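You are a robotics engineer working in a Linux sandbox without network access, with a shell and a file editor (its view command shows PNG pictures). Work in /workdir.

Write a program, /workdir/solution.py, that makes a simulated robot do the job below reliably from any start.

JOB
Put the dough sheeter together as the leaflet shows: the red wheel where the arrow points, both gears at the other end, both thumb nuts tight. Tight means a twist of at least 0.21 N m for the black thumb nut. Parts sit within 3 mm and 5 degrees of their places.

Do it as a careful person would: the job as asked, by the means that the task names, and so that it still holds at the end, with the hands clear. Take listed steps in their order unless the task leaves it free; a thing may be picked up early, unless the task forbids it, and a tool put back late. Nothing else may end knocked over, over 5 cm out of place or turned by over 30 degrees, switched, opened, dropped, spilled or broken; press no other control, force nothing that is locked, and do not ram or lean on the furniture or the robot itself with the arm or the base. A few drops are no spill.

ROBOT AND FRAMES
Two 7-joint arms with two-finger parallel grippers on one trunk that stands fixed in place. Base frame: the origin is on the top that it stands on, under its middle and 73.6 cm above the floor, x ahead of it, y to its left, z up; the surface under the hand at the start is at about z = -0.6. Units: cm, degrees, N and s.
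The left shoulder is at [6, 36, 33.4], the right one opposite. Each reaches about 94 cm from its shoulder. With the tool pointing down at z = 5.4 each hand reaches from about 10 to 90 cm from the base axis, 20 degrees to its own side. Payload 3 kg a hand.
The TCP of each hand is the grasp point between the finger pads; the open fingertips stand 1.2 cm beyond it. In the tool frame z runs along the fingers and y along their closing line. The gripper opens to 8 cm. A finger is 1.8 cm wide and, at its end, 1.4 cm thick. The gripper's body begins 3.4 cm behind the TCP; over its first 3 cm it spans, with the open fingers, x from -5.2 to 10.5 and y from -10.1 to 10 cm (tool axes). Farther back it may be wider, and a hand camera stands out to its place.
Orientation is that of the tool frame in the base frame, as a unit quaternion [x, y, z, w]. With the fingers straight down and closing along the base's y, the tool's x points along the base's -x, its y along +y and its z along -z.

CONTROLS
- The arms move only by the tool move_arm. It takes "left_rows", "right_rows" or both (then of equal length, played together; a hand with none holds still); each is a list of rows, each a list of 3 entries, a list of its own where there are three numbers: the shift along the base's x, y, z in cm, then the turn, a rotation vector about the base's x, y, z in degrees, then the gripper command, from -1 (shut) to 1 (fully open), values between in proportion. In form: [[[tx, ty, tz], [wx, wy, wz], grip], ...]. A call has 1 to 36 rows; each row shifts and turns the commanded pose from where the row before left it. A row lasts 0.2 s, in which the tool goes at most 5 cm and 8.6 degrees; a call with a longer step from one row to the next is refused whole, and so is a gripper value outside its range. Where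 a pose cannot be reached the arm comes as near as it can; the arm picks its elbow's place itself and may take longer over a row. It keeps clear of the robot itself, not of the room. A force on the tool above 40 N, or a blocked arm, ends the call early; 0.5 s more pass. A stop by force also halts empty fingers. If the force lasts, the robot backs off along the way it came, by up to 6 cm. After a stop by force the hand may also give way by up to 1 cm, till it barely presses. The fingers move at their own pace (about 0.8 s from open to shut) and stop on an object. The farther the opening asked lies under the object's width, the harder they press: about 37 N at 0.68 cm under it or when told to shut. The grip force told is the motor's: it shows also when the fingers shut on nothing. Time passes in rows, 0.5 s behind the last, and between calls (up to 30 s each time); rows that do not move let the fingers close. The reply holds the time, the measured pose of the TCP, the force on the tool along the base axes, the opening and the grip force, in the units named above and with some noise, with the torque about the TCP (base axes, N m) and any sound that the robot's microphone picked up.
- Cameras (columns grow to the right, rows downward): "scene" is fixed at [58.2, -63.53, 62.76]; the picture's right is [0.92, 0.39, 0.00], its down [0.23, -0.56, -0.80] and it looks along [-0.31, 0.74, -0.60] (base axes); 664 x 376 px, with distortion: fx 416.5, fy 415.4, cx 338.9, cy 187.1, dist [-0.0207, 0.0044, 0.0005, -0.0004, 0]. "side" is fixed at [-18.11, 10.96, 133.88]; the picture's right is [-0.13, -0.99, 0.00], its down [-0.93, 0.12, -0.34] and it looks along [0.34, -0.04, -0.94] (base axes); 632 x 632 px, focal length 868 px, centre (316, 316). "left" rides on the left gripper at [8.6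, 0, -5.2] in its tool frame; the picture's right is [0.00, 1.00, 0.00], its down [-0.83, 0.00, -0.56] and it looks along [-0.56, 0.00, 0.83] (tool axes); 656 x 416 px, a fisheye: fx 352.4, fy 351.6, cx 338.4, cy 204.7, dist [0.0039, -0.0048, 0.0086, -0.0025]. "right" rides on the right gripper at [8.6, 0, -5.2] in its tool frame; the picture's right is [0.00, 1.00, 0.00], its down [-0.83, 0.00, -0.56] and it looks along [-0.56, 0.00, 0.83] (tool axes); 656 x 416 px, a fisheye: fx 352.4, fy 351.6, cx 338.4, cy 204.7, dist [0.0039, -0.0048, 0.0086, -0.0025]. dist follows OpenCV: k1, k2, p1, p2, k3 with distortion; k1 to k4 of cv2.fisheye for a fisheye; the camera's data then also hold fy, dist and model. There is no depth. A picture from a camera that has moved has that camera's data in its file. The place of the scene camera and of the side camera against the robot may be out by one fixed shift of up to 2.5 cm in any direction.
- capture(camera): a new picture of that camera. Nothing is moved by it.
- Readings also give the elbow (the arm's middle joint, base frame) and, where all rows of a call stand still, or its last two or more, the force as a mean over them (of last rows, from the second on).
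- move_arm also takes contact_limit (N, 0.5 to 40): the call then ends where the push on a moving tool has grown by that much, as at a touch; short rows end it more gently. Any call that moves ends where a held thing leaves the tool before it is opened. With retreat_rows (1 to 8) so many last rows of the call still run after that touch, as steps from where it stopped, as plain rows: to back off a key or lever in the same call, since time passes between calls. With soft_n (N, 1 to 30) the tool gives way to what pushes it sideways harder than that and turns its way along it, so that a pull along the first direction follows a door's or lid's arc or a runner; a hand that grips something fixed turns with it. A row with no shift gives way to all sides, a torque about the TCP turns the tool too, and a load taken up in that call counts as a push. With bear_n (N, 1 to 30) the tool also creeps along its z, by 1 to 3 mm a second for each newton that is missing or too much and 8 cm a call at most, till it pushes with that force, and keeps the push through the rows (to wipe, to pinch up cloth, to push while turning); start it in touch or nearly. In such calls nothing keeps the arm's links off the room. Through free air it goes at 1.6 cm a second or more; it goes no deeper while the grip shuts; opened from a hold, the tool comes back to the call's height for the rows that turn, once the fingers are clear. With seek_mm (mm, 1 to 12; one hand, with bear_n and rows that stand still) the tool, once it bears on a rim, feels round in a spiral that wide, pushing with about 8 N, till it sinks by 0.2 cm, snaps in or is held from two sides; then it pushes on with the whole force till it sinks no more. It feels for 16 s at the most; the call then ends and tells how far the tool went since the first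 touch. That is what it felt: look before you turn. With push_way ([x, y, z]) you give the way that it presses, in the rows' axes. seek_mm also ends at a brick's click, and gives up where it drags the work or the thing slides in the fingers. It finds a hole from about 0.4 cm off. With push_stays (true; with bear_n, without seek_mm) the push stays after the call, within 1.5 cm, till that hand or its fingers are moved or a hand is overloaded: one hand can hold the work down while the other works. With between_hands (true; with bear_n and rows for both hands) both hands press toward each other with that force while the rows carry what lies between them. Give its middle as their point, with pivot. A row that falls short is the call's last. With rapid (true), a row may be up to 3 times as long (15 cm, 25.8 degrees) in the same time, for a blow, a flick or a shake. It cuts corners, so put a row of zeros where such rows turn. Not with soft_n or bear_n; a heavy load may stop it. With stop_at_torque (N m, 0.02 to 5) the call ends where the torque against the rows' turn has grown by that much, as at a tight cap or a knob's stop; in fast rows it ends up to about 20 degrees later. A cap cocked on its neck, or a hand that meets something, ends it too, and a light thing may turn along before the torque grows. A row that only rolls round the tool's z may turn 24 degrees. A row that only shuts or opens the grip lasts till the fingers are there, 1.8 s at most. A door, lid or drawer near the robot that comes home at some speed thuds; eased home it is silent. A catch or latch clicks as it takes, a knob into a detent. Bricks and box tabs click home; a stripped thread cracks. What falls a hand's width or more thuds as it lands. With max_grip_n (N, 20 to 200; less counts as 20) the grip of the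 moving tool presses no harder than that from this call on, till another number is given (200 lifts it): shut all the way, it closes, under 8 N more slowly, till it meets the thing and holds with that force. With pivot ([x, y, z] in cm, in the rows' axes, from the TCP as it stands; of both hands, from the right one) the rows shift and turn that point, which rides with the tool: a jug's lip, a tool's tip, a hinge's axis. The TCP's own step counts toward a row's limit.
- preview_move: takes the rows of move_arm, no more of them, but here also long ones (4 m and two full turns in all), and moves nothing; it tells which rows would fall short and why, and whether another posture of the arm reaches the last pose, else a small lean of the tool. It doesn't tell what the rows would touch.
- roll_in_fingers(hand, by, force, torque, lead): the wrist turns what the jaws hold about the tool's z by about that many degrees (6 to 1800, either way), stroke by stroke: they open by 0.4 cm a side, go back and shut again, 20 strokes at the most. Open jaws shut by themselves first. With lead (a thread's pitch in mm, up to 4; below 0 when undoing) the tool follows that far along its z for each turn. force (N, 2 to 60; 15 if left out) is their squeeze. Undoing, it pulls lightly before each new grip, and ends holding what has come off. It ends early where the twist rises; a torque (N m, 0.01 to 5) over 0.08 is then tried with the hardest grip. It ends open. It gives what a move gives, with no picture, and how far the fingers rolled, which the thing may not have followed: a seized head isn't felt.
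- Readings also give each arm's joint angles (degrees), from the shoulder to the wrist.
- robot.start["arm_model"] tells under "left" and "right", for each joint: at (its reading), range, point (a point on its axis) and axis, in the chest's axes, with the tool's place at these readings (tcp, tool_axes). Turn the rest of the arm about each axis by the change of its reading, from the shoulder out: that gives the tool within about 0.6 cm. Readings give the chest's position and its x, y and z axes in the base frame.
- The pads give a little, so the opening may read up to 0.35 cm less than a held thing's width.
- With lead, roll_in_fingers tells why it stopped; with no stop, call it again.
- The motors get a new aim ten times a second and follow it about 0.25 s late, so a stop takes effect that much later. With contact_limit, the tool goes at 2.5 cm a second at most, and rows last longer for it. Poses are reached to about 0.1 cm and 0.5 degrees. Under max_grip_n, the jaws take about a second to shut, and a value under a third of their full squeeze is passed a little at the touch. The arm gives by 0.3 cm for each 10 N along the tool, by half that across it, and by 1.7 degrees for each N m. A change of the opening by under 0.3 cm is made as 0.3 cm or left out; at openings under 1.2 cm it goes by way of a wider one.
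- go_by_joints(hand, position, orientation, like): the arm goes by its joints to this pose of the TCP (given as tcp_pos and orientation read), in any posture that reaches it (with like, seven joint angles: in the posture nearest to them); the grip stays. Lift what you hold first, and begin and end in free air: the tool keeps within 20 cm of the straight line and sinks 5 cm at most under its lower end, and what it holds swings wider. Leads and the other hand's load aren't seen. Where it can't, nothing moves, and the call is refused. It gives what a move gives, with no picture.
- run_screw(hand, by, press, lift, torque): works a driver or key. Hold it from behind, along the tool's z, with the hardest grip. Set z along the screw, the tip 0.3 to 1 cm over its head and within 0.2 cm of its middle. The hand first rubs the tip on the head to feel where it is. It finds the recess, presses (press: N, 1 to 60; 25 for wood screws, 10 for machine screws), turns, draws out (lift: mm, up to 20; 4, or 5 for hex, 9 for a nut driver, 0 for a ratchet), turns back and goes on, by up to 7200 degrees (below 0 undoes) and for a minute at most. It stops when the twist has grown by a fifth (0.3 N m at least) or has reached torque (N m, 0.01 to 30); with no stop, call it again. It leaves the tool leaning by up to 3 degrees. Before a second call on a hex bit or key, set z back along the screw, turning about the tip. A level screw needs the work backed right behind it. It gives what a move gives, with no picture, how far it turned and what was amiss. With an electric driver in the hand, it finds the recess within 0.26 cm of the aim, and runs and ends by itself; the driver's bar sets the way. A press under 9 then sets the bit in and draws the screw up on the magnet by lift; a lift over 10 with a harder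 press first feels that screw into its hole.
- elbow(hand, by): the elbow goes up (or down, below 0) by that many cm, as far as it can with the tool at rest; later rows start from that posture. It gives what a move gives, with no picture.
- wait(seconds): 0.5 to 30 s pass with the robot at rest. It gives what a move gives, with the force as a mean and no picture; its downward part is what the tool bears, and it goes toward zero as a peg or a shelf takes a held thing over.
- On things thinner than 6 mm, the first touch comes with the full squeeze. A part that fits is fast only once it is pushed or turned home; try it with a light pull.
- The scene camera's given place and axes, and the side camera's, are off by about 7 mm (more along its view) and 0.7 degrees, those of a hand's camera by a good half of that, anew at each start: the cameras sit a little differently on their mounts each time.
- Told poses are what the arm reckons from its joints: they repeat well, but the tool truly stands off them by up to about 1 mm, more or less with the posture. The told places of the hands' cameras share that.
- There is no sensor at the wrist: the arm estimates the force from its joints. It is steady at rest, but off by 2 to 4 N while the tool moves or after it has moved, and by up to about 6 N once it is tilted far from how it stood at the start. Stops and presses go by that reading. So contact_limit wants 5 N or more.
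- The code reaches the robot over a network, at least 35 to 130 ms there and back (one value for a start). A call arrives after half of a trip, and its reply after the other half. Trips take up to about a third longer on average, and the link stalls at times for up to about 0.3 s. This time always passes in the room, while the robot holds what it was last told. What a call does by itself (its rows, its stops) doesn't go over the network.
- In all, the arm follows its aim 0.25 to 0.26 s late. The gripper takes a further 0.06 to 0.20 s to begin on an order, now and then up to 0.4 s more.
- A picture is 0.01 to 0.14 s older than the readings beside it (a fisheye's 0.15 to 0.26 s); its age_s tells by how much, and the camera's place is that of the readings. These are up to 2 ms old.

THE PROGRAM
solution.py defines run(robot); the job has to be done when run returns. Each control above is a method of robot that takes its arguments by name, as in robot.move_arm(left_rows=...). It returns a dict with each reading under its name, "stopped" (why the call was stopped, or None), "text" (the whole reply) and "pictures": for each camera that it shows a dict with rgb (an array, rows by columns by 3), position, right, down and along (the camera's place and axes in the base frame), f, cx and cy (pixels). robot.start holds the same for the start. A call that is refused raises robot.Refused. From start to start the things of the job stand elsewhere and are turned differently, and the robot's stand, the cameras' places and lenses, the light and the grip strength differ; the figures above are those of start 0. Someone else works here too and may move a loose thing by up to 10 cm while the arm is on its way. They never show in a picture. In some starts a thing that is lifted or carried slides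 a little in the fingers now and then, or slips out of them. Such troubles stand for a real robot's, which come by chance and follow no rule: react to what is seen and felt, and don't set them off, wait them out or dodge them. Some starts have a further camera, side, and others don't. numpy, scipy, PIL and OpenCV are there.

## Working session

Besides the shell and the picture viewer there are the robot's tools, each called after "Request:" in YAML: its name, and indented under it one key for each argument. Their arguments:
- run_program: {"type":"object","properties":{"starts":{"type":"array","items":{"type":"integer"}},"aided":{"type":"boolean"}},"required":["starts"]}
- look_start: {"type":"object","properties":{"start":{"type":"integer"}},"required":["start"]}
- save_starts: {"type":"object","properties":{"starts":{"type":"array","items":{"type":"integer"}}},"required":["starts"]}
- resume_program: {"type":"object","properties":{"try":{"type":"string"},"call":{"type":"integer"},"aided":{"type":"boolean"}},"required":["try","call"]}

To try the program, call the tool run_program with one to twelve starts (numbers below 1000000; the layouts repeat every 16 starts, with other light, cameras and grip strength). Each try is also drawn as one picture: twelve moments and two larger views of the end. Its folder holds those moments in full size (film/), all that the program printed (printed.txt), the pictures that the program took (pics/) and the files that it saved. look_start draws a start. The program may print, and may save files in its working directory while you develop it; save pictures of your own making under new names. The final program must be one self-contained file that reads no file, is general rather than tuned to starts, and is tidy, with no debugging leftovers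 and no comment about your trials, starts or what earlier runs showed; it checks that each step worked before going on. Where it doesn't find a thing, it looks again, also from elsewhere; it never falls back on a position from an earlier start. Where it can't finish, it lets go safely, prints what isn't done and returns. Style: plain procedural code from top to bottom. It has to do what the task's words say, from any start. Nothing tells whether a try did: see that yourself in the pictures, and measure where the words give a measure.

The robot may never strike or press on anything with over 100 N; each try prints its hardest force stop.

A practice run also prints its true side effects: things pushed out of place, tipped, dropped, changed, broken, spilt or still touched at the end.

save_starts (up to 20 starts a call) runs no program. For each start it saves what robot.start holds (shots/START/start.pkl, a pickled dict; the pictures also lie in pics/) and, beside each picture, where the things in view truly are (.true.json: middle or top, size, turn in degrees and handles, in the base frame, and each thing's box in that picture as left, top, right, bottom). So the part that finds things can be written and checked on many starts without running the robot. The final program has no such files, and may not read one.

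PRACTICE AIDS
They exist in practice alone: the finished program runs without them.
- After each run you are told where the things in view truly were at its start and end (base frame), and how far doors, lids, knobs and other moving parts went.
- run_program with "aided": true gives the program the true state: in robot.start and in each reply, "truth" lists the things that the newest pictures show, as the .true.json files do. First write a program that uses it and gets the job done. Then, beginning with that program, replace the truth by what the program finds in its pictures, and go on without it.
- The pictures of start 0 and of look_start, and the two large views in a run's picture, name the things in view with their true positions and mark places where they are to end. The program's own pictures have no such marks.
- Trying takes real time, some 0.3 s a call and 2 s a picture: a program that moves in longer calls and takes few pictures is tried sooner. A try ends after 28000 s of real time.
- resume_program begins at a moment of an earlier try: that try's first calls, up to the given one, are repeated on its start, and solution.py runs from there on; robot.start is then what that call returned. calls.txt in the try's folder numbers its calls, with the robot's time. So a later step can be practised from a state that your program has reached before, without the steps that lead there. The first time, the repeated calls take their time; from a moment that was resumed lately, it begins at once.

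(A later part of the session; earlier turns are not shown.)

Request:
run_program:
  starts: [0,1,2,3,4,5,6,7,8,9,10,11]

```text
start 0: the program ran to its end; ended at 28 s after 26 calls; force stops 0; side effects: none; picture: runs/007_start0/film.png
truly, at the start (base frame, cm): wheel roller middle [13.4, -9.2, 2.4], turned 93.0 degrees; plain roller middle [33.8, -24.1, 4.4], turned -96.0 degrees; brass block middle [41.0, 18.8, 1.6], turned 91.0 degrees; brass block middle [27.7, 6.9, 1.3], turned -144.0 degrees; brass block middle [18.6, 8.8, 0.5], turned 43.0 degrees; brass block middle [35.3, -3.7, 1.3], turned 33.0 degrees; green bridge middle [39.4, 32.2, 2.7], turned 90.0 degrees; white feed plate middle [46.4, -2.6, 0.6], turned 83.0 degrees; white feed plate middle [44.2, -19.1, 0.6], turned -78.0 degrees; black thumb nut middle [3.6, 21.1, 0.2], turned 140.0 degrees; black thumb nut middle [28.9, 19.2, 1.2], turned -11.0 degrees; leaflet middle [60.9, -2.7, 12.3], turned -91.0 degrees; sheeter parts board middle [33.7, 29.1, 0.4], turned -82.0 degrees
truly, at the end (base frame, cm): wheel roller middle [13.4, -9.2, 2.4], turned 93.0 degrees; plain roller middle [33.8, -24.1, 4.4], turned -96.0 degrees; brass block middle [41.0, 18.8, 1.6], turned 91.0 degrees; brass block middle [27.7, 6.9, 1.3], turned -144.0 degrees; brass block middle [18.6, 8.8, 0.5], turned 43.0 degrees; brass block middle [35.3, -3.7, 1.3], turned 33.0 degrees; green bridge middle [39.4, 32.2, 2.7], turned 90.0 degrees; white feed plate middle [46.4, -2.6, 0.6], turned 83.0 degrees; white feed plate middle [44.2, -19.1, 0.6], turned -78.0 degrees; black thumb nut middle [3.6, 21.1, 0.2], turned 140.0 degrees; black thumb nut middle [28.9, 19.2, 1.2], turned -11.0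 degrees; leaflet middle [60.9, -2.7, 12.3], turned -91.0 degrees; sheeter parts board middle [33.7, 29.1, 0.4], turned -82.0 degrees
[    0     0] {'left': array([[ 0.  , -0.83, -0.56,  8.5 ],
       [ 1.  ,  0.  ,  0.  ,  0.01],
       [-0.  , -0.56,  0.83, -5.13],
       [ 0.  ,  0.  ,  0.  ,  1.  ]]), 'right': array([[-0.  , -0.83, -0.56,  8.61],
       [ 1.  , -0.  ,  0.  , -0.11],
       [-0.  , -0.56,  0.83, -5.09],
       [ 0.  ,  0.  ,  0.  ,  1.  ]])} 428 10279
[    4     1] right (42, 14, 42) v001 [ 41.   -3.5   2.7 118.8  -8.1  90.9 -51.3]
[    6     1] right (24, 12, 42) v002 [ 34.4 -24.4  19.7 137.8   0.1  79.4  -4.9]
[    7     1] right (22, 22, 42) v003 [ 24.4 -31.5  20.  145.7   9.3 100.1 -29.1]
[   10     1] right (28, 38, 42) v004 [ -0.6 -25.9   0.3 144.3  -9.2  99.    4.3]
[   13     1] right (44, 38, 42) v005 [  4.5  -3.7   4.1 122.9 -22.1  91.  -13.1]
[   15     1] right (44, 22, 42) v006 [ 12.5  -1.3  12.3 116.5 -11.4  86.3  -0.2]
[   18     1] left (42, 14, 42) v007 [ 44.9 -16.5   1.9 133.  -14.4  75.9 -71.7]
[   21     1] left (24, 12, 42) v008 [ 33.8 -24.5  19.8 137.9   0.8  79.5  -4.9]
[   22     1] left (22, 22, 42) v009 [ 23.6 -31.4  20.2 145.7   9.3 100.4 -28.5]
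[   24     1] left (28, 38, 42) v010 [ -1.3 -26.3   0.4 144.5  -8.7  98.8   4.9]
[   26     1] left (44, 38, 42) v011 [  4.   -3.5   4.3 122.5 -21.5  91.4 -12.6]
[   27     1] left (44, 22, 42) v012 [ 11.9  -1.8  12.4 116.9 -10.9  85.9   0.2]

start 1: the program ran to its end; ended at 31 s after 26 calls; force stops 0; side effects: none; picture: runs/007_start1/film.png
truly, at the start (base frame, cm): wheel roller middle [27.0, -20.5, 2.8], turned 173.0 degrees; plain roller middle [29.5, -40.4, 4.7], turned -120.0 degrees; brass block middle [38.8, 31.6, 2.0], turned -149.0 degrees; brass block middle [24.7, 19.0, 2.0], turned -36.0 degrees; brass block middle [17.1, -5.7, 1.0], turned 6.0 degrees; brass block middle [14.2, 3.9, 1.0], turned -116.0 degrees; green bridge middle [35.4, 19.0, 3.0], turned 62.0 degrees; white feed plate middle [58.3, 20.7, 1.1], turned 78.0 degrees; white feed plate middle [43.2, -36.3, 1.1], turned -124.0 degrees; black thumb nut middle [28.6, 26.3, 1.6], turned 77.0 degrees; black thumb nut middle [49.4, -0.1, 0.7], turned 170.0 degrees; leaflet middle [62.7, -11.5, 13.4], turned -92.0 degrees; sheeter parts board middle [29.1, 21.9, 0.8], turned -103.0 degrees
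truly, at the end (base frame, cm): wheel roller middle [27.0, -20.5, 2.8], turned 173.0 degrees; plain roller middle [29.5, -40.4, 4.7], turned -120.0 degrees; brass block middle [38.8, 31.6, 2.0], turned -149.0 degrees; brass block middle [24.7, 19.0, 2.0], turned -36.0 degrees; brass block middle [17.1, -5.7, 1.0], turned 6.0 degrees; brass block middle [14.2, 3.9, 1.0], turned -116.0 degrees; green bridge middle [35.4, 19.0, 3.0], turned 62.0 degrees; white feed plate middle [58.3, 20.7, 1.1], turned 78.0 degrees; white feed plate middle [43.2, -36.3, 1.1], turned -124.0 degrees; black thumb nut middle [28.6, 26.3, 1.6], turned 77.0 degrees; black thumb nut middle [49.4, -0.1, 0.7], turned 170.0 degrees; sheeter parts board middle [29.1, 21.9, 0.8], turned -103.0 degrees; leaflet middle [62.7, -11.5, 13.4], turned -92.0 degrees
[    0     0] {'left': array([[-0.  , -0.83, -0.56,  8.5 ],
       [ 1.  , -0.  , -0.  ,  0.05],
       [ 0.  , -0.56,  0.83, -5.12],
       [ 0.  ,  0.  ,  0.  ,  1.  ]]), 'right': array([[-0.  , -0.83, -0.56,  8.57],
       [ 1.  , -0.  , -0.  , -0.11],
       [-0.  , -0.56,  0.83, -5.1 ],
       [ 0.  ,  0.  ,  0.  ,  1.  ]])} 428 10279
[    4     1] right (42, 14, 42) v001 [ 45.9 -17.2   1.  133.8 -14.6  75.2 -72.2]
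[    6     1] right (24, 12, 42) v002 [ 34.3 -24.4  19.8 137.9   0.2  79.4  -5.3]
[    8     1] right (22, 22, 42) v003 [ 24.5 -31.8  19.8 145.8   9.3 100.1 -29.2]
[   10     1] right (28, 38, 42) v004 [ 11.9 -28.    0.3 147.8 -18.2  99.  -12.4]
[   12     1] right (44, 38, 42) v005 [  9.7  -3.6  -0.8 122.6 -22.1  91.4 -12.9]
[   14     1] right (44, 22, 42) v006 [ 17.3  -1.3   7.5 116.6 -11.6  86.2  -0.2]
[   18     1] left (42, 14, 42) v007 [ 44.9 -16.6   1.8 133.  -14.3  76.1 -71.5]
[   20     1] left (24, 12, 42) v008 [ 33.8 -24.4  19.7 137.8   0.8  79.7  -4.8]
[   22     1] left (22, 22, 42) v009 [ 23.6 -31.6  20.3 145.7   9.5 100.5 -28.5]
[   23     1] left (28, 38, 42) v010 [ -1.2 -26.3   0.4 144.5  -8.9  98.8   4.8]
[   25     1] left (44, 38, 42) v011 [  4.   -3.7   4.2 122.5 -21.5  91.1 -12.8]
[   27     1] left (44, 22, 42) v012 [ 11.9  -1.6  12.3 116.7 -10.7  86.1   0.2]

start 2: the program ran to its end; ended at 29 s after 27 calls; force stops 0; side effects: none; picture: runs/007_start2/film.png
truly, at the start (base frame, cm): wheel roller middle [22.1, -14.5, 3.0], turned -13.0 degrees; plain roller middle [30.1, -32.9, 4.5], turned -68.0 degrees; brass block middle [36.7, 6.8, 0.7], turned -147.0 degrees; brass block middle [22.5, 4.6, 0.7], turned 124.0 degrees; brass block middle [22.8, -0.2, 0.7], turned 0.0 degrees; brass block middle [37.6, -2.3, 1.5], turned -106.0 degrees; green bridge middle [15.0, 7.6, 1.0], turned 88.0 degrees; white feed plate middle [56.3, 20.8, 0.8], turned 134.0 degrees; white feed plate middle [53.9, -38.7, 0.8], turned 17.0 degrees; black thumb nut middle [46.7, 20.5, 0.4], turned 154.0 degrees; black thumb nut middle [46.8, 7.6, 0.4], turned -91.0 degrees; roller rest middle [26.1, -35.2, 2.1], turned -68.0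 degrees; leaflet middle [63.1, -6.5, 13.0], turned -90.0 degrees
truly, at the end (base frame, cm): wheel roller middle [22.1, -14.5, 3.0], turned -13.0 degrees; plain roller middle [30.1, -32.9, 4.5], turned -68.0 degrees; brass block middle [36.7, 6.8, 0.7], turned -147.0 degrees; brass block middle [22.5, 4.6, 0.7], turned 124.0 degrees; brass block middle [22.8, -0.2, 0.7], turned 0.0 degrees; brass block middle [37.6, -2.3, 1.5], turned -106.0 degrees; green bridge middle [15.0, 7.6, 1.0], turned 88.0 degrees; white feed plate middle [56.3, 20.8, 0.8], turned 134.0 degrees; white feed plate middle [53.9, -38.7, 0.8], turned 17.0 degrees; black thumb nut middle [46.7, 20.5, 0.4], turned 154.0 degrees; black thumb nut middle [46.8, 7.6, 0.4], turned -91.0 degrees; sheeter parts board middle [32.8, 20.0, 0.5], turned -90.0 degrees; leaflet middle [63.1, -6.5, 13.0], turned -90.0 degrees
[    0     1] {'left': array([[ 0.  , -0.83, -0.56,  8.51],
       [ 1.  ,  0.  , -0.  ,  0.02],
       [ 0.  , -0.56,  0.83, -5.12],
       [ 0.  ,  0.  ,  0.  ,  1.  ]]), 'right': array([[ 0.  , -0.83, -0.56,  8.6 ],
       [ 1.  ,  0.  , -0.  , -0.09],
       [ 0.  , -0.56,  0.83, -5.08],
       [ 0.  ,  0.  ,  0.  ,  1.  ]])} 428 10279
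[    5     1] right (42, 14, 42) v001 [ 45.5 -16.9   1.6 133.5 -14.5  75.6 -72.4]
[    7     1] right (24, 12, 42) v002 [ 35.5 -24.   18.7 137.6  -0.2  79.5  -4.7]
[    8     1] right (22, 22, 42) v003 [ 24.2 -31.6  20.  145.6   9.3 100.4 -29. ]
[   11     1] right (28, 38, 42) v004 [ -0.7 -26.1   0.3 144.4  -8.9  98.8   4. ]
[   13     1] right (44, 38, 42) v005 [  4.4  -3.6   4.2 122.6 -21.8  91.2 -13.1]
[   15     1] right (44, 22, 42) v006 [ 12.2  -1.5  12.3 116.7 -11.1  86.   -0.5]
[   19     1] left (42, 14, 42) v007 [ 45.6 -16.5   1.2 133.1 -14.5  75.7 -71.5]
[   21     1] left (24, 12, 42) v008 [ 34.7 -24.3  19.  137.8   0.3  79.5  -4.7]
[   23     1] left (22, 22, 42) v009 [ 23.6 -31.6  20.  145.7   9.3 100.3 -28.4]
[   25     1] left (28, 38, 42) v010 [ -0.9 -26.2  -0.1 144.4  -8.9  99.    4.7]
[   28     1] left (44, 38, 42) v011 [  4.4  -3.5   3.9 122.5 -21.6  91.2 -12.7]
[   30     2] left (44, 22, 42) v012 [ 12.3  -1.5  12.  116.6 -11.   86.1   0.5]

start 3: the program ran to its end; ended at 27 s after 26 calls; force stops 0; side effects: none; picture: runs/007_start3/film.png
truly, at the start (base frame, cm): wheel roller middle [17.8, -2.8, 2.7], turned 122.0 degrees; plain roller middle [33.5, -28.6, 4.6], turned -106.0 degrees; brass block middle [16.0, 26.2, 0.8], turned -115.0 degrees; brass block middle [6.8, 15.2, 0.8], turned 108.0 degrees; brass block middle [39.9, 28.2, 1.7], turned 139.0 degrees; brass block middle [28.8, 48.0, 0.8], turned 49.0 degrees; green bridge middle [40.6, 16.5, 2.0], turned -180.0 degrees; white feed plate middle [54.1, 29.1, 0.9], turned 108.0 degrees; white feed plate middle [47.8, -27.5, 0.9], turned -37.0 degrees; black thumb nut middle [35.9, 38.2, 1.4], turned 156.0 degrees; black thumb nut middle [29.9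, 30.4, 1.4], turned -41.0 degrees; leaflet middle [62.6, 1.2, 12.4], turned -90.0 degrees; sheeter parts board middle [32.3, 27.9, 0.5], turned -92.0 degrees
truly, at the end (base frame, cm): wheel roller middle [17.8, -2.8, 2.7], turned 122.0 degrees; plain roller middle [33.5, -28.6, 4.6], turned -106.0 degrees; brass block middle [16.0, 26.2, 0.8], turned -115.0 degrees; brass block middle [6.8, 15.2, 0.8], turned 108.0 degrees; brass block middle [39.9, 28.2, 1.7], turned 139.0 degrees; brass block middle [28.8, 48.0, 0.8], turned 49.0 degrees; green bridge middle [40.6, 16.5, 2.0], turned -180.0 degrees; white feed plate middle [54.1, 29.1, 0.9], turned 108.0 degrees; white feed plate middle [47.8, -27.5, 0.9], turned -37.0 degrees; black thumb nut middle [35.9, 38.2, 1.4], turned 156.0 degrees; black thumb nut middle [29.9, 30.4, 1.4], turned -41.0 degrees; leaflet middle [62.6, 1.2, 12.4], turned -90.0 degrees; sheeter parts board middle [32.3, 27.9, 0.5], turned -92.0 degrees
[    0     1] {'left': array([[ 0.  , -0.83, -0.56,  8.51],
       [ 1.  , -0.  ,  0.  ,  0.02],
       [-0.  , -0.56,  0.83, -5.12],
       [ 0.  ,  0.  ,  0.  ,  1.  ]]), 'right': array([[ 0.  , -0.83, -0.56,  8.58],
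       [ 1.  , -0.  ,  0.  , -0.09],
       [-0.  , -0.56,  0.83, -5.08],
       [ 0.  ,  0.  ,  0.  ,  1.  ]])} 428 10279
[    4     1] right (42, 14, 42) v001 [ 36.5  -3.5   6.9 118.7  -7.7  91.  -51.8]
[    6     1] right (24, 12, 42) v002 [ 34.2 -24.5  20.  137.8   0.2  79.5  -5.4]
[    8     1] right (22, 22, 42) v003 [ 24.4 -31.5  19.9 145.7   9.1 100.2 -28.9]
[   10     1] right (28, 38, 42) v004 [ -0.8 -25.9   0.3 144.3  -9.1  99.2   4.2]
[   12     1] right (44, 38, 42) v005 [  4.5  -3.6   4.2 122.7 -22.   91.1 -13.2]
[   13     1] right (44, 22, 42) v006 [ 12.3  -1.6  12.3 116.8 -11.2  86.   -0.5]
[   17     1] left (42, 14, 42) v007 [ 45.8 -16.2   1.2 132.8 -14.7  76.3 -71.5]
[   19     1] left (24, 12, 42) v008 [ 34.1 -24.4  19.5 137.9   0.7  79.6  -5. ]
[   20     1] left (22, 22, 42) v009 [ 23.6 -31.2  20.1 145.5   9.3 100.6 -28.5]
[   22     1] left (28, 38, 42) v010 [ -1.3 -26.4   0.4 144.5  -8.9  99.    4.7]
[   23     1] left (44, 38, 42) v011 [  4.   -3.5   4.3 122.5 -21.6  91.3 -12.7]
[   25     1] left (44, 22, 42) v012 [ 11.9  -1.3  12.5 116.5 -10.9  86.3   0.6]

start 4: the program ran to its end; ended at 26 s after 26 calls; force stops 0; side effects: none; picture: runs/007_start4/film.png
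truly, at the start (base frame, cm): wheel roller middle [32.7, -41.1, 2.2], turned 149.0 degrees; plain roller middle [36.7, -24.9, 4.2], turned -58.0 degrees; brass block middle [29.1, 6.5, 1.2], turned 15.0 degrees; brass block middle [15.1, 3.0, 0.4], turned 5.0 degrees; brass block middle [45.8, 12.1, 0.4], turned -26.0 degrees; brass block middle [35.6, -0.7, 1.2], turned 168.0 degrees; green bridge middle [37.6, 25.2, 2.4], turned -85.0 degrees; white feed plate middle [47.6, 27.6, 0.5], turned 98.0 degrees; white feed plate middle [59.4, -29.9, 0.5], turned -42.0 degrees; black thumb nut middle [12.3, 24.7, 0.1], turned 15.0 degrees; black thumb nut middle [19.2, -8.8, 0.1], turned -115.0 degrees; leaflet middle [63.0, 0.7, 12.2], turned -84.0 degrees; roller rest middle [33.2, -27.9, 1.8], turned -58.0 degrees
truly, at the end (base frame, cm): wheel roller middle [32.7, -41.1, 2.2], turned 149.0 degrees; plain roller middle [36.7, -24.9, 4.2], turned -58.0 degrees; brass block middle [29.1, 6.5, 1.2], turned 15.0 degrees; brass block middle [15.1, 3.0, 0.4], turned 5.0 degrees; brass block middle [45.8, 12.1, 0.4], turned -26.0 degrees; brass block middle [35.6, -0.7, 1.2], turned 168.0 degrees; green bridge middle [37.6, 25.2, 2.4], turned -85.0 degrees; white feed plate middle [47.6, 27.6, 0.5], turned 98.0 degrees; white feed plate middle [59.4, -29.9, 0.5], turned -42.0 degrees; black thumb nut middle [12.3, 24.7, 0.1], turned 15.0 degrees; black thumb nut middle [19.2, -8.8, 0.1], turned -115.0 degrees; leaflet middle [63.0, 0.7, 12.2], turned -84.0 degrees; sheeter parts board middle [31.3, 24.7, 0.2], turned -85.0 degrees
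[    0     1] {'left': array([[ 0.  , -0.83, -0.56,  8.48],
       [ 1.  ,  0.  , -0.  ,  0.02],
       [ 0.  , -0.56,  0.83, -5.12],
       [ 0.  ,  0.  ,  0.  ,  1.  ]]), 'right': array([[ 0.  , -0.83, -0.56,  8.6 ],
       [ 1.  ,  0.  , -0.  , -0.08],
       [ 0.  , -0.56,  0.83, -5.07],
       [ 0.  ,  0.  ,  0.  ,  1.  ]])} 428 10279
[    4     1] right (42, 14, 42) v001 [ 35.1  -3.9   8.3 119.   -7.7  90.6 -51.9]
[    6     1] right (24, 12, 42) v002 [ 34.5 -24.3  19.7 137.7   0.1  79.4  -5.3]
[    8     1] right (22, 22, 42) v003 [ 24.3 -31.6  20.1 145.6   9.2 100.2 -29. ]
[   11     1] right (28, 38, 42) v004 [ -0.8 -26.1   0.4 144.3  -9.1  98.9   4.4]
[   14     1] right (44, 38, 42) v005 [  4.4  -3.7   4.2 122.7 -21.9  91.  -13.3]
[   15     1] right (44, 22, 42) v006 [ 12.4  -1.3  12.4 116.5 -11.5  86.2   0. ]
[   18     1] left (42, 14, 42) v007 [ 45.6 -16.7   1.3 133.2 -14.7  75.9 -71.6]
[   20     1] left (24, 12, 42) v008 [ 34.1 -24.6  19.7 137.9   0.5  79.4  -4.8]
[   22     1] left (22, 22, 42) v009 [ 23.7 -31.6  20.2 145.7   9.3 100.3 -28.6]
[   23     1] left (28, 38, 42) v010 [ -1.2 -26.2   0.2 144.3  -8.7  99.1   4.8]
[   25     1] left (44, 38, 42) v011 [  4.1  -4.    4.2 122.9 -21.6  91.  -12.7]
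[   27     1] left (44, 22, 42) v012 [ 12.   -1.5  12.3 116.5 -10.7  86.3   0.4]

start 5: the program ran to its end; ended at 26 s after 26 calls; force stops 0; side effects: none; picture: runs/007_start5/film.png
truly, at the start (base frame, cm): wheel roller middle [19.2, -17.0, 2.7], turned 71.0 degrees; plain roller middle [35.1, -23.0, 4.6], turned -103.0 degrees; brass block middle [19.2, 10.0, 1.0], turned -1.0 degrees; brass block middle [19.4, 30.7, 1.9], turned 114.0 degrees; brass block middle [19.1, 3.6, 1.0], turned 46.0 degrees; brass block middle [32.7, 22.2, 1.4], turned -34.0 degrees; green bridge middle [35.1, 35.6, 3.0], turned -85.0 degrees; white feed plate middle [55.5, 35.3, 1.1], turned -148.0 degrees; white feed plate middle [50.2, -22.7, 1.1], turned 36.0 degrees; black thumb nut middle [20.3, 36.3, 1.6], turned 118.0 degrees; black thumb nut middle [26.0, 18.8, 0.6], turned 152.0 degrees; leaflet middle [61.0, 7.9, 12.8], turned -84.0 degrees
truly, at the end (base frame, cm): wheel roller middle [19.2, -17.0, 2.7], turned 71.0 degrees; plain roller middle [35.1, -23.0, 4.6], turned -103.0 degrees; brass block middle [19.2, 10.0, 1.0], turned -1.0 degrees; brass block middle [19.4, 30.7, 1.9], turned 114.0 degrees; brass block middle [19.1, 3.6, 1.0], turned 46.0 degrees; brass block middle [32.7, 22.2, 1.4], turned -34.0 degrees; green bridge middle [35.1, 35.6, 3.0], turned -85.0 degrees; white feed plate middle [55.5, 35.3, 1.1], turned -148.0 degrees; white feed plate middle [50.2, -22.7, 1.1], turned 36.0 degrees; black thumb nut middle [20.3, 36.3, 1.6], turned 118.0 degrees; black thumb nut middle [26.0, 18.8, 0.6], turned 152.0 degrees; leaflet middle [61.0, 7.9, 12.8], turned -84.0 degrees; sheeter parts board middle [28.4, 35.0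, 0.8], turned -85.0 degrees
[    0     1] {'left': array([[ 0.  , -0.83, -0.56,  8.52],
       [ 1.  ,  0.  , -0.  ,  0.02],
       [ 0.  , -0.56,  0.83, -5.09],
       [ 0.  ,  0.  ,  0.  ,  1.  ]]), 'right': array([[ 0.  , -0.83, -0.56,  8.57],
       [ 1.  ,  0.  ,  0.  , -0.15],
       [ 0.  , -0.56,  0.83, -5.07],
       [ 0.  ,  0.  ,  0.  ,  1.  ]])} 428 10279
[    4     1] right (42, 14, 42) v001 [ 37.6  -3.7   5.9 118.9  -7.8  90.9 -51.6]
[    6     1] right (24, 12, 42) v002 [ 34.1 -24.5  20.  137.9   0.3  79.3  -4.9]
[    7     1] right (22, 22, 42) v003 [ 24.2 -31.7  20.2 145.7   9.2 100.3 -29. ]
[    9     1] right (28, 38, 42) v004 [ -0.6 -26.1   0.3 144.4  -9.1  99.    4.5]
[   11     1] right (44, 38, 42) v005 [  4.6  -3.6   4.2 122.7 -21.9  91.2 -12.9]
[   13     1] right (44, 22, 42) v006 [ 12.6  -1.5  12.4 116.7 -11.5  86.2   0.3]
[   16     1] left (42, 14, 42) v007 [ 44.4 -16.7   2.4 133.2 -14.3  75.7 -72. ]
[   18     1] left (24, 12, 42) v008 [ 34.7 -24.4  19.1 137.7   0.4  79.7  -4.6]
[   20     1] left (22, 22, 42) v009 [ 23.6 -31.4  20.1 145.6   9.4 100.4 -28.6]
[   21     1] left (28, 38, 42) v010 [ -1.  -26.    0.2 144.2  -8.9  99.2   4.7]
[   23     1] left (44, 38, 42) v011 [  4.2  -3.8   4.  122.6 -21.6  91.2 -12.5]
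[   25     2] left (44, 22, 42) v012 [ 12.2  -1.5  12.2 116.5 -11.   86.4   0.3]

start 6: the program ran to its end; ended at 29 s after 26 calls; force stops 0; side effects: none; picture: runs/007_start6/film.png
truly, at the start (base frame, cm): wheel roller middle [11.9, -12.0, 2.3], turned 85.0 degrees; plain roller middle [34.5, -17.2, 4.3], turned -96.0 degrees; brass block middle [17.3, 9.5, 0.3], turned 107.0 degrees; brass block middle [26.1, 50.3, 0.3], turned 43.0 degrees; brass block middle [33.6, 50.5, 0.3], turned 88.0 degrees; brass block middle [23.5, 38.8, 0.3], turned -156.0 degrees; green bridge middle [46.4, 24.4, 2.1], turned 65.0 degrees; white feed plate middle [67.1, 35.2, 0.4], turned 77.0 degrees; white feed plate middle [44.5, -5.7, 0.4], turned 33.0 degrees; black thumb nut middle [36.4, 43.3, 0.9], turned -114.0 degrees; black thumb nut middle [33.9, 31.9, 0.9], turned -179.0 degrees; leaflet middle [64.0, 6.3, 11.7], turned -96.0 degrees
truly, at the end (base frame, cm): wheel roller middle [11.9, -12.0, 2.3], turned 85.0 degrees; plain roller middle [34.5, -17.2, 4.3], turned -96.0 degrees; brass block middle [17.3, 9.5, 0.3], turned 107.0 degrees; brass block middle [26.1, 50.3, 0.3], turned 43.0 degrees; brass block middle [33.6, 50.5, 0.3], turned 88.0 degrees; brass block middle [23.5, 38.8, 0.3], turned -156.0 degrees; green bridge middle [46.4, 24.4, 2.1], turned 65.0 degrees; white feed plate middle [67.1, 35.2, 0.4], turned 77.0 degrees; white feed plate middle [44.5, -5.7, 0.4], turned 33.0 degrees; black thumb nut middle [36.4, 43.3, 0.9], turned -114.0 degrees; black thumb nut middle [33.9, 31.9, 0.9], turned -179.0 degrees; leaflet middle [64.0, 6.3, 11.7], turned -96.0 degrees; sheeter parts board middle [37.5, 32.8,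 0.0], turned -92.0 degrees
[    0     1] {'left': array([[-0.  , -0.83, -0.56,  8.5 ],
       [ 1.  , -0.  , -0.  ,  0.02],
       [-0.  , -0.56,  0.83, -5.1 ],
       [ 0.  ,  0.  ,  0.  ,  1.  ]]), 'right': array([[ 0.  , -0.83, -0.56,  8.58],
       [ 1.  , -0.  ,  0.  , -0.12],
       [-0.  , -0.56,  0.83, -5.08],
       [ 0.  ,  0.  ,  0.  ,  1.  ]])} 428 10279
[    4     1] right (42, 14, 42) v001 [ 31.5  -3.7  11.8 118.8  -7.4  90.8 -51.9]
[    6     1] right (24, 12, 42) v002 [ 33.7 -24.6  20.4 137.9   0.2  79.4  -5.3]
[    8     1] right (22, 22, 42) v003 [ 24.3 -31.8  20.2 145.8   9.1 100.1 -28.9]
[   10     1] right (28, 38, 42) v004 [ 11.5 -27.9   0.6 147.8 -18.   99.  -12.1]
[   12     1] right (44, 38, 42) v005 [  9.2  -3.8  -0.5 122.8 -22.1  91.2 -13. ]
[   14     1] right (44, 22, 42) v006 [ 17.   -1.5   7.9 116.6 -11.6  86.3  -0.2]
[   18     1] left (42, 14, 42) v007 [ 45.7 -16.5   1.1 133.  -14.4  76.  -71.6]
[   21     1] left (24, 12, 42) v008 [ 34.2 -24.2  19.4 137.6   0.5  79.7  -4.9]
[   23     1] left (22, 22, 42) v009 [ 23.5 -31.6  20.1 145.7   9.5 100.4 -28.8]
[   25     1] left (28, 38, 42) v010 [ -1.1 -26.2   0.1 144.4  -8.9  99.    4.9]
[   27     1] left (44, 38, 42) v011 [  4.2  -3.7   4.  122.5 -21.4  91.3 -12.8]
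[   29     2] left (44, 22, 42) v012 [ 12.1  -1.6  12.1 116.6 -10.7  86.1   0.4]

start 7: the program ran to its end; ended at 28 s after 26 calls; force stops 0; side effects: none; picture: runs/007_start7/film.png
truly, at the start (base frame, cm): wheel roller middle [18.1, -8.5, 2.6], turned 177.0 degrees; plain roller middle [38.7, -17.3, 4.5], turned -63.0 degrees; brass block middle [6.6, 19.9, 0.8], turned -138.0 degrees; brass block middle [43.3, 9.1, 0.8], turned -110.0 degrees; brass block middle [36.3, 33.7, 1.9], turned 145.0 degrees; brass block middle [21.9, 33.3, 1.9], turned 53.0 degrees; green bridge middle [48.1, 39.5, 1.1], turned 174.0 degrees; white feed plate middle [13.8, 8.3, 0.9], turned -104.0 degrees; white feed plate middle [44.7, 0.1, 0.9], turned -77.0 degrees; black thumb nut middle [28.5, 40.8, 1.6], turned -23.0 degrees; black thumb nut middle [28.5, 27.4, 1.6], turned 121.0 degrees; leaflet middle [58.2, 14.6, 13.1], turned -85.0 degrees
truly, at the end (base frame, cm): wheel roller middle [18.1, -8.5, 2.6], turned 177.0 degrees; plain roller middle [38.7, -17.3, 4.5], turned -63.0 degrees; brass block middle [6.6, 19.9, 0.8], turned -138.0 degrees; brass block middle [43.3, 9.1, 0.8], turned -110.0 degrees; brass block middle [36.3, 33.7, 1.9], turned 145.0 degrees; brass block middle [21.9, 33.3, 1.9], turned 53.0 degrees; green bridge middle [48.1, 39.5, 1.1], turned 174.0 degrees; white feed plate middle [13.8, 8.3, 0.9], turned -104.0 degrees; white feed plate middle [44.7, 0.1, 0.9], turned -77.0 degrees; black thumb nut middle [28.5, 40.8, 1.6], turned -23.0 degrees; black thumb nut middle [28.5, 27.4, 1.6], turned 121.0 degrees; leaflet middle [58.2, 14.6, 13.1], turned -85.0 degrees; sheeter parts board middle [27.2, 31.1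, 0.7], turned -80.0 degrees
[    0     0] {'left': array([[-0.  , -0.83, -0.56,  8.51],
       [ 1.  , -0.  ,  0.  ,  0.02],
       [-0.  , -0.56,  0.83, -5.1 ],
       [ 0.  ,  0.  ,  0.  ,  1.  ]]), 'right': array([[-0.  , -0.83, -0.56,  8.58],
       [ 1.  , -0.  ,  0.  , -0.1 ],
       [-0.  , -0.56,  0.83, -5.08],
       [ 0.  ,  0.  ,  0.  ,  1.  ]])} 428 10279
[    4     1] right (42, 14, 42) v001 [  2.5  -5.1  40.  119.1  -5.7  90.4 -53.8]
[    7     1] right (24, 12, 42) v002 [ 11.  -30.5  40.  137.5   9.7  80.5 -14.7]
[    9     1] right (22, 22, 42) v003 [ 10.4 -51.4  40.7 150.   14.1  97.9 -64.3]
[   11     1] right (28, 38, 42) v004 [-16.8 -45.9  37.8 157.  -10.8  88.6 -51.4]
[   14     1] right (44, 38, 42) v005 [-23.6 -29.5  40.1 148.9 -30.2  62.9 -61.7]
[   16     1] right (44, 22, 42) v006 [-15.5  -1.9  40.  116.7 -10.7  85.9  -0.9]
[   20     1] left (42, 14, 42) v007 [ 45.6 -16.5   1.3 133.1 -14.5  75.9 -71.6]
[   22     1] left (24, 12, 42) v008 [ 34.  -24.5  19.7 137.8   0.6  79.5  -4.7]
[   23     1] left (22, 22, 42) v009 [ 23.4 -31.4  20.1 145.6   9.5 100.6 -28.6]
[   26     1] left (28, 38, 42) v010 [ -1.3 -26.5   0.5 144.5  -8.8  98.8   4.7]
[   27     1] left (44, 38, 42) v011 [  3.9  -3.4   4.4 122.3 -21.6  91.4 -12.7]
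[   29     1] left (44, 22, 42) v012 [ 11.8  -1.8  12.4 116.9 -10.7  85.9   0.3]

start 8: the program ran to its end; ended at 27 s after 26 calls; force stops 0; side effects: none; picture: runs/007_start8/film.png
truly, at the start (base frame, cm): wheel roller middle [10.2, -12.3, 2.3], turned 77.0 degrees; plain roller middle [31.2, -25.8, 4.3], turned -101.0 degrees; brass block middle [47.1, 40.7, 0.7], turned 73.0 degrees; brass block middle [20.6, -1.1, 0.4], turned 62.0 degrees; brass block middle [11.6, 19.2, 0.4], turned 72.0 degrees; brass block middle [26.3, -10.6, 0.4], turned 74.0 degrees; green bridge middle [39.0, 26.6, 2.4], turned 79.0 degrees; white feed plate middle [54.7, 30.6, 0.5], turned -156.0 degrees; white feed plate middle [43.2, -14.4, 0.5], turned 94.0 degrees; black thumb nut middle [17.2, 29.9, 0.0], turned -146.0 degrees; black thumb nut middle [31.5, 21.5, 0.6], turned 79.0 degrees; leaflet middle [60.1, 1.2, 11.8], turned -96.0 degrees; sheeter parts board middle [34.2, 34.1, 0.2], turned -95.0 degrees
truly, at the end (base frame, cm): wheel roller middle [10.2, -12.3, 2.3], turned 77.0 degrees; plain roller middle [31.2, -25.8, 4.3], turned -101.0 degrees; brass block middle [47.1, 40.7, 0.7], turned 73.0 degrees; brass block middle [20.6, -1.1, 0.4], turned 62.0 degrees; brass block middle [11.6, 19.2, 0.4], turned 72.0 degrees; brass block middle [26.3, -10.6, 0.4], turned 74.0 degrees; green bridge middle [39.0, 26.6, 2.4], turned 79.0 degrees; white feed plate middle [54.7, 30.6, 0.5], turned -156.0 degrees; white feed plate middle [43.2, -14.4, 0.5], turned 94.0 degrees; black thumb nut middle [17.2, 29.9, 0.0], turned -146.0 degrees; black thumb nut middle [31.5, 21.5, 0.6], turned 79.0 degrees; leaflet middle [60.1, 1.2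, 11.8], turned -96.0 degrees; sheeter parts board middle [34.2, 34.1, 0.2], turned -95.0 degrees
[    0     0] {'left': array([[-0.  , -0.83, -0.56,  8.51],
       [ 1.  ,  0.  , -0.  ,  0.05],
       [ 0.  , -0.56,  0.83, -5.13],
       [ 0.  ,  0.  ,  0.  ,  1.  ]]), 'right': array([[-0.  , -0.83, -0.56,  8.56],
       [ 1.  , -0.  , -0.  , -0.1 ],
       [ 0.  , -0.56,  0.83, -5.06],
       [ 0.  ,  0.  ,  0.  ,  1.  ]])} 428 10279
[    4     1] right (42, 14, 42) v001 [ 36.3  -3.6   7.3 118.7  -7.8  91.  -51.9]
[    6     1] right (24, 12, 42) v002 [ 34.2 -24.3  19.8 137.7   0.2  79.5  -5.4]
[    8     1] right (22, 22, 42) v003 [ 24.5 -31.7  19.8 145.6   9.3 100.3 -29. ]
[   11     1] right (28, 38, 42) v004 [ -0.7 -26.3   0.3 144.5  -9.   98.8   4. ]
[   14     1] right (44, 38, 42) v005 [  4.4  -3.7   4.2 122.7 -21.7  91.1 -13.2]
[   16     1] right (44, 22, 42) v006 [ 12.3  -1.5  12.3 116.6 -11.4  86.2  -0.5]
[   19     1] left (42, 14, 42) v007 [ 45.7 -16.7   1.2 133.3 -14.5  75.6 -71.4]
[   21     1] left (24, 12, 42) v008 [ 33.6 -24.6  20.1 137.8   0.7  79.5  -4.9]
[   23     1] left (22, 22, 42) v009 [ 23.7 -31.7  20.2 145.8   9.4 100.2 -28.5]
[   25     1] left (28, 38, 42) v010 [ -1.1 -26.4   0.4 144.5  -8.9  98.8   5. ]
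[   26     1] left (44, 38, 42) v011 [  4.1  -3.8   4.1 122.7 -21.5  91.  -12.7]
[   28     1] left (44, 22, 42) v012 [ 12.   -1.6  12.3 116.8 -10.9  86.    0.2]

start 9: the program ran to its end; ended at 28 s after 26 calls; force stops 0; side effects: none; picture: runs/007_start9/film.png
truly, at the start (base frame, cm): wheel roller middle [21.8, -17.9, 3.0], turned 177.0 degrees; plain roller middle [36.8, -14.7, 4.5], turned -87.0 degrees; brass block middle [24.1, 22.8, 0.7], turned 57.0 degrees; brass block middle [19.3, 35.2, 1.8], turned -77.0 degrees; brass block middle [15.6, 16.8, 0.7], turned 34.0 degrees; brass block middle [56.4, 40.4, 0.7], turned 180.0 degrees; green bridge middle [31.8, 43.6, 2.9], turned 115.0 degrees; white feed plate middle [43.0, 38.6, 0.8], turned -89.0 degrees; white feed plate middle [54.8, -20.6, 0.8], turned 149.0 degrees; black thumb nut middle [22.5, 28.1, 1.4], turned 88.0 degrees; black thumb nut middle [41.2, 26.0, 0.4], turned -7.0 degrees; leaflet middle [59.1, 12.1, 12.6], turned -84.0 degrees; roller rest middle [32.2, -15.6, 2.2], turned -87.0 degrees; sheeter parts board middle [25.4, 38.9, 0.6], turned -84.0 degrees
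truly, at the end (base frame, cm): wheel roller middle [21.8, -17.9, 3.0], turned 177.0 degrees; plain roller middle [36.8, -14.7, 4.5], turned -87.0 degrees; brass block middle [24.1, 22.8, 0.7], turned 57.0 degrees; brass block middle [19.3, 35.2, 1.8], turned -77.0 degrees; brass block middle [15.6, 16.8, 0.7], turned 34.0 degrees; brass block middle [56.4, 40.4, 0.7], turned 180.0 degrees; green bridge middle [31.8, 43.6, 2.9], turned 115.0 degrees; white feed plate middle [43.0, 38.6, 0.8], turned -89.0 degrees; white feed plate middle [54.8, -20.6, 0.8], turned 149.0 degrees; black thumb nut middle [22.5, 28.1, 1.4], turned 88.0 degrees; black thumb nut middle [41.2, 26.0, 0.4], turned -7.0 degrees; leaflet middle [59.1, 12.1, 12.6], turned -84.0 degrees
[    0     0] {'left': array([[-0.  , -0.83, -0.56,  8.45],
       [ 1.  ,  0.  , -0.  ,  0.02],
       [ 0.  , -0.56,  0.83, -5.06],
       [ 0.  ,  0.  ,  0.  ,  1.  ]]), 'right': array([[-0.  , -0.83, -0.56,  8.57],
       [ 1.  ,  0.  , -0.  , -0.12],
       [ 0.  , -0.56,  0.83, -5.05],
       [ 0.  ,  0.  ,  0.  ,  1.  ]])} 428 10279
[    4     1] right (42, 14, 42) v001 [ 32.6  -3.7  10.9 118.8  -7.6  90.9 -51.8]
[    6     1] right (24, 12, 42) v002 [ 34.7 -24.4  19.5 137.7   0.3  79.6  -5.2]
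[    7     1] right (22, 22, 42) v003 [ 24.3 -31.7  20.  145.8   9.2 100.3 -29.2]
[   10     1] right (28, 38, 42) v004 [ 12.  -27.9   0.3 147.7 -18.1  99.2 -12.3]
[   12     1] right (44, 38, 42) v005 [  9.7  -3.8  -0.9 122.8 -22.1  91.3 -13. ]
[   14     1] right (44, 22, 42) v006 [ 17.2  -1.4   7.4 116.5 -11.3  86.3  -0.4]
[   17     1] left (42, 14, 42) v007 [ 45.5 -16.4   1.4 132.9 -14.7  76.  -71.7]
[   20     1] left (24, 12, 42) v008 [ 33.6 -24.5  20.  137.8   0.8  79.7  -4.9]
[   22     1] left (22, 22, 42) v009 [ 23.4 -31.8  20.2 145.7   9.3 100.4 -28.4]
[   25     1] left (28, 38, 42) v010 [ -1.1 -26.3   0.2 144.3  -8.8  99.2   4.8]
[   27     1] left (44, 38, 42) v011 [  4.2  -3.7   4.1 122.5 -21.6  91.2 -12.8]
[   29     1] left (44, 22, 42) v012 [ 12.2  -1.8  12.4 116.9 -11.1  86.    0.6]

start 10: the program ran to its end; ended at 27 s after 26 calls; force stops 0; side effects: none; picture: runs/007_start10/film.png
truly, at the start (base frame, cm): wheel roller middle [14.2, -16.8, 2.3], turned -176.0 degrees; plain roller middle [41.1, -17.2, 4.4], turned -110.0 degrees; brass block middle [46.4, 50.7, 0.4], turned -150.0 degrees; brass block middle [15.5, 21.5, 0.3], turned 153.0 degrees; brass block middle [32.3, 60.8, 0.3], turned -3.0 degrees; brass block middle [34.4, 5.0, 1.2], turned -58.0 degrees; green bridge middle [44.5, 22.3, 1.4], turned 122.0 degrees; white feed plate middle [51.8, 42.2, 0.4], turned -95.0 degrees; white feed plate middle [14.0, 8.0, 0.4], turned 31.0 degrees; black thumb nut middle [36.2, 55.4, 0.4], turned 143.0 degrees; black thumb nut middle [36.1, 41.7, 1.0], turned -118.0 degrees; leaflet middle [61.5, 13.7, 11.9], turned -94.0 degrees; sheeter parts board middle [33.1, 42.3, 0.1], turned -94.0 degrees
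truly, at the end (base frame, cm): wheel roller middle [14.2, -16.8, 2.3], turned -176.0 degrees; plain roller middle [41.1, -17.2, 4.4], turned -110.0 degrees; brass block middle [46.4, 50.7, 0.4], turned -150.0 degrees; brass block middle [15.5, 21.5, 0.3], turned 153.0 degrees; brass block middle [32.3, 60.8, 0.3], turned -3.0 degrees; brass block middle [34.4, 5.0, 1.2], turned -58.0 degrees; green bridge middle [44.5, 22.3, 1.4], turned 122.0 degrees; white feed plate middle [51.8, 42.2, 0.4], turned -95.0 degrees; white feed plate middle [14.0, 8.0, 0.4], turned 31.0 degrees; black thumb nut middle [36.2, 55.4, 0.4], turned 143.0 degrees; black thumb nut middle [36.1, 41.7, 1.0], turned -118.0 degrees; leaflet middle [61.5, 13.7, 11.9], turned -94.0 degrees; sheeter parts board middle [33.1, 42.3, 0.1], turned -94.0 degrees
[    0     0] {'left': array([[ 0.  , -0.83, -0.56,  8.51],
       [ 1.  , -0.  ,  0.  ,  0.02],
       [-0.  , -0.56,  0.83, -5.11],
       [ 0.  ,  0.  ,  0.  ,  1.  ]]), 'right': array([[ 0.  , -0.83, -0.56,  8.59],
       [ 1.  ,  0.  ,  0.  , -0.12],
       [ 0.  , -0.56,  0.83, -5.11],
       [ 0.  ,  0.  ,  0.  ,  1.  ]])} 428 10279
[    4     1] right (42, 14, 42) v001 [ 37.   -3.7   6.5 118.9  -7.9  90.9 -51.6]
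[    6     1] right (24, 12, 42) v002 [ 34.4 -24.2  19.8 137.7   0.2  79.5  -5.2]
[    7     1] right (22, 22, 42) v003 [ 24.1 -31.8  20.3 145.8   9.2 100.2 -29.1]
[    9     1] right (28, 38, 42) v004 [ 11.8 -28.1   0.3 148.  -18.1  98.8 -12. ]
[   11     1] right (44, 38, 42) v005 [  9.6  -3.6  -0.8 122.7 -22.1  91.3 -12.7]
[   13     1] right (44, 22, 42) v006 [ 17.2  -1.4   7.5 116.6 -11.3  86.1  -0.1]
[   16     1] left (42, 14, 42) v007 [ 46.  -16.4   1.  133.  -14.6  76.1 -71.5]
[   19     1] left (24, 12, 42) v008 [ 33.5 -24.5  20.  137.8   1.   79.6  -5.1]
[   21     1] left (22, 22, 42) v009 [ 23.7 -31.5  20.2 145.7   9.3 100.4 -28.3]
[   23     1] left (28, 38, 42) v010 [ -1.4 -26.    0.3 144.3  -8.7  99.    4.8]
[   25     1] left (44, 38, 42) v011 [  3.9  -3.5   4.2 122.4 -21.4  91.3 -12.8]
[   27     1] left (44, 22, 42) v012 [ 11.8  -1.7  12.3 116.7 -10.7  86.1   0.1]

start 11: the program ran to its end; ended at 26 s after 26 calls; force stops 0; side effects: none; picture: runs/007_start11/film.png
truly, at the start (base frame, cm): wheel roller middle [5.1, -17.8, 3.2], turned 153.0 degrees; plain roller middle [22.2, -16.6, 4.7], turned -74.0 degrees; brass block middle [20.7, 29.8, 1.0], turned -11.0 degrees; brass block middle [20.9, 41.0, 1.0], turned 61.0 degrees; brass block middle [19.8, 9.3, 1.0], turned -23.0 degrees; brass block middle [14.6, 14.0, 1.0], turned 16.0 degrees; green bridge middle [44.8, 12.4, 2.1], turned -62.0 degrees; white feed plate middle [55.6, 27.9, 1.1], turned 11.0 degrees; white feed plate middle [48.9, -4.5, 1.1], turned 84.0 degrees; black thumb nut middle [42.4, 33.2, 1.7], turned -18.0 degrees; black thumb nut middle [27.4, 21.9, 1.6], turned 164.0 degrees; leaflet middle [63.4, 0.1, 13.2], turned -93.0 degrees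; sheeter parts board middle [35.9, 30.2, 0.8], turned -94.0 degrees
truly, at the end (base frame, cm): wheel roller middle [5.1, -17.8, 3.2], turned 153.0 degrees; plain roller middle [22.2, -16.6, 4.7], turned -74.0 degrees; brass block middle [20.7, 29.8, 1.0], turned -11.0 degrees; brass block middle [20.9, 41.0, 1.0], turned 61.0 degrees; brass block middle [19.8, 9.3, 1.0], turned -23.0 degrees; brass block middle [14.6, 14.0, 1.0], turned 16.0 degrees; green bridge middle [44.8, 12.4, 2.1], turned -62.0 degrees; white feed plate middle [55.6, 27.9, 1.1], turned 11.0 degrees; white feed plate middle [48.9, -4.5, 1.1], turned 84.0 degrees; black thumb nut middle [42.4, 33.2, 1.7], turned -18.0 degrees; black thumb nut middle [27.4, 21.9, 1.6], turned 164.0 degrees; leaflet middle [63.4, 0.1, 13.2], turned -93.0 degrees; sheeter parts board middle [35.9, 30.2, 0.8], turned -94.0 degrees
[    0     1] {'left': array([[ 0.  , -0.83, -0.56,  8.5 ],
       [ 1.  , -0.  ,  0.  ,  0.  ],
       [-0.  , -0.56,  0.83, -5.11],
       [ 0.  ,  0.  ,  0.  ,  1.  ]]), 'right': array([[ 0.  , -0.83, -0.56,  8.6 ],
       [ 1.  ,  0.  ,  0.  , -0.13],
       [-0.  , -0.56,  0.83, -5.08],
       [ 0.  ,  0.  ,  0.  ,  1.  ]])} 428 10279
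[    4     1] right (42, 14, 42) v001 [ 31.7  -3.8  11.8 118.9  -7.7  90.7 -51.7]
[    6     1] right (24, 12, 42) v002 [ 33.8 -24.3  20.3 137.7   0.1  79.5  -5.3]
[    7     1] right (22, 22, 42) v003 [ 24.2 -31.7  20.2 145.8   9.2 100.1 -29. ]
[    9     1] right (28, 38, 42) v004 [ 11.7 -28.    0.4 147.9 -18.1  98.8 -11.9]
[   11     1] right (44, 38, 42) v005 [  9.6  -3.7  -0.7 122.7 -22.3  91.2 -12.8]
[   13     1] right (44, 22, 42) v006 [ 17.2  -1.4   7.6 116.5 -11.3  86.1  -0.1]
[   16     1] left (42, 14, 42) v007 [ 45.7 -16.6   1.3 133.2 -14.7  75.8 -71.5]
[   18     1] left (24, 12, 42) v008 [ 33.5 -24.6  20.  138.    0.9  79.5  -5.4]
[   19     1] left (22, 22, 42) v009 [ 23.5 -31.6  20.1 145.7   9.5 100.4 -28.7]
[   21     1] left (28, 38, 42) v010 [ -1.5 -26.3   0.4 144.4  -8.7  99.1   4.5]
[   22     1] left (44, 38, 42) v011 [  3.8  -3.4   4.5 122.3 -21.5  91.4 -12.5]
[   24     1] left (44, 22, 42) v012 [ 11.7  -1.6  12.5 116.8 -10.7  86.1   0.3]
```

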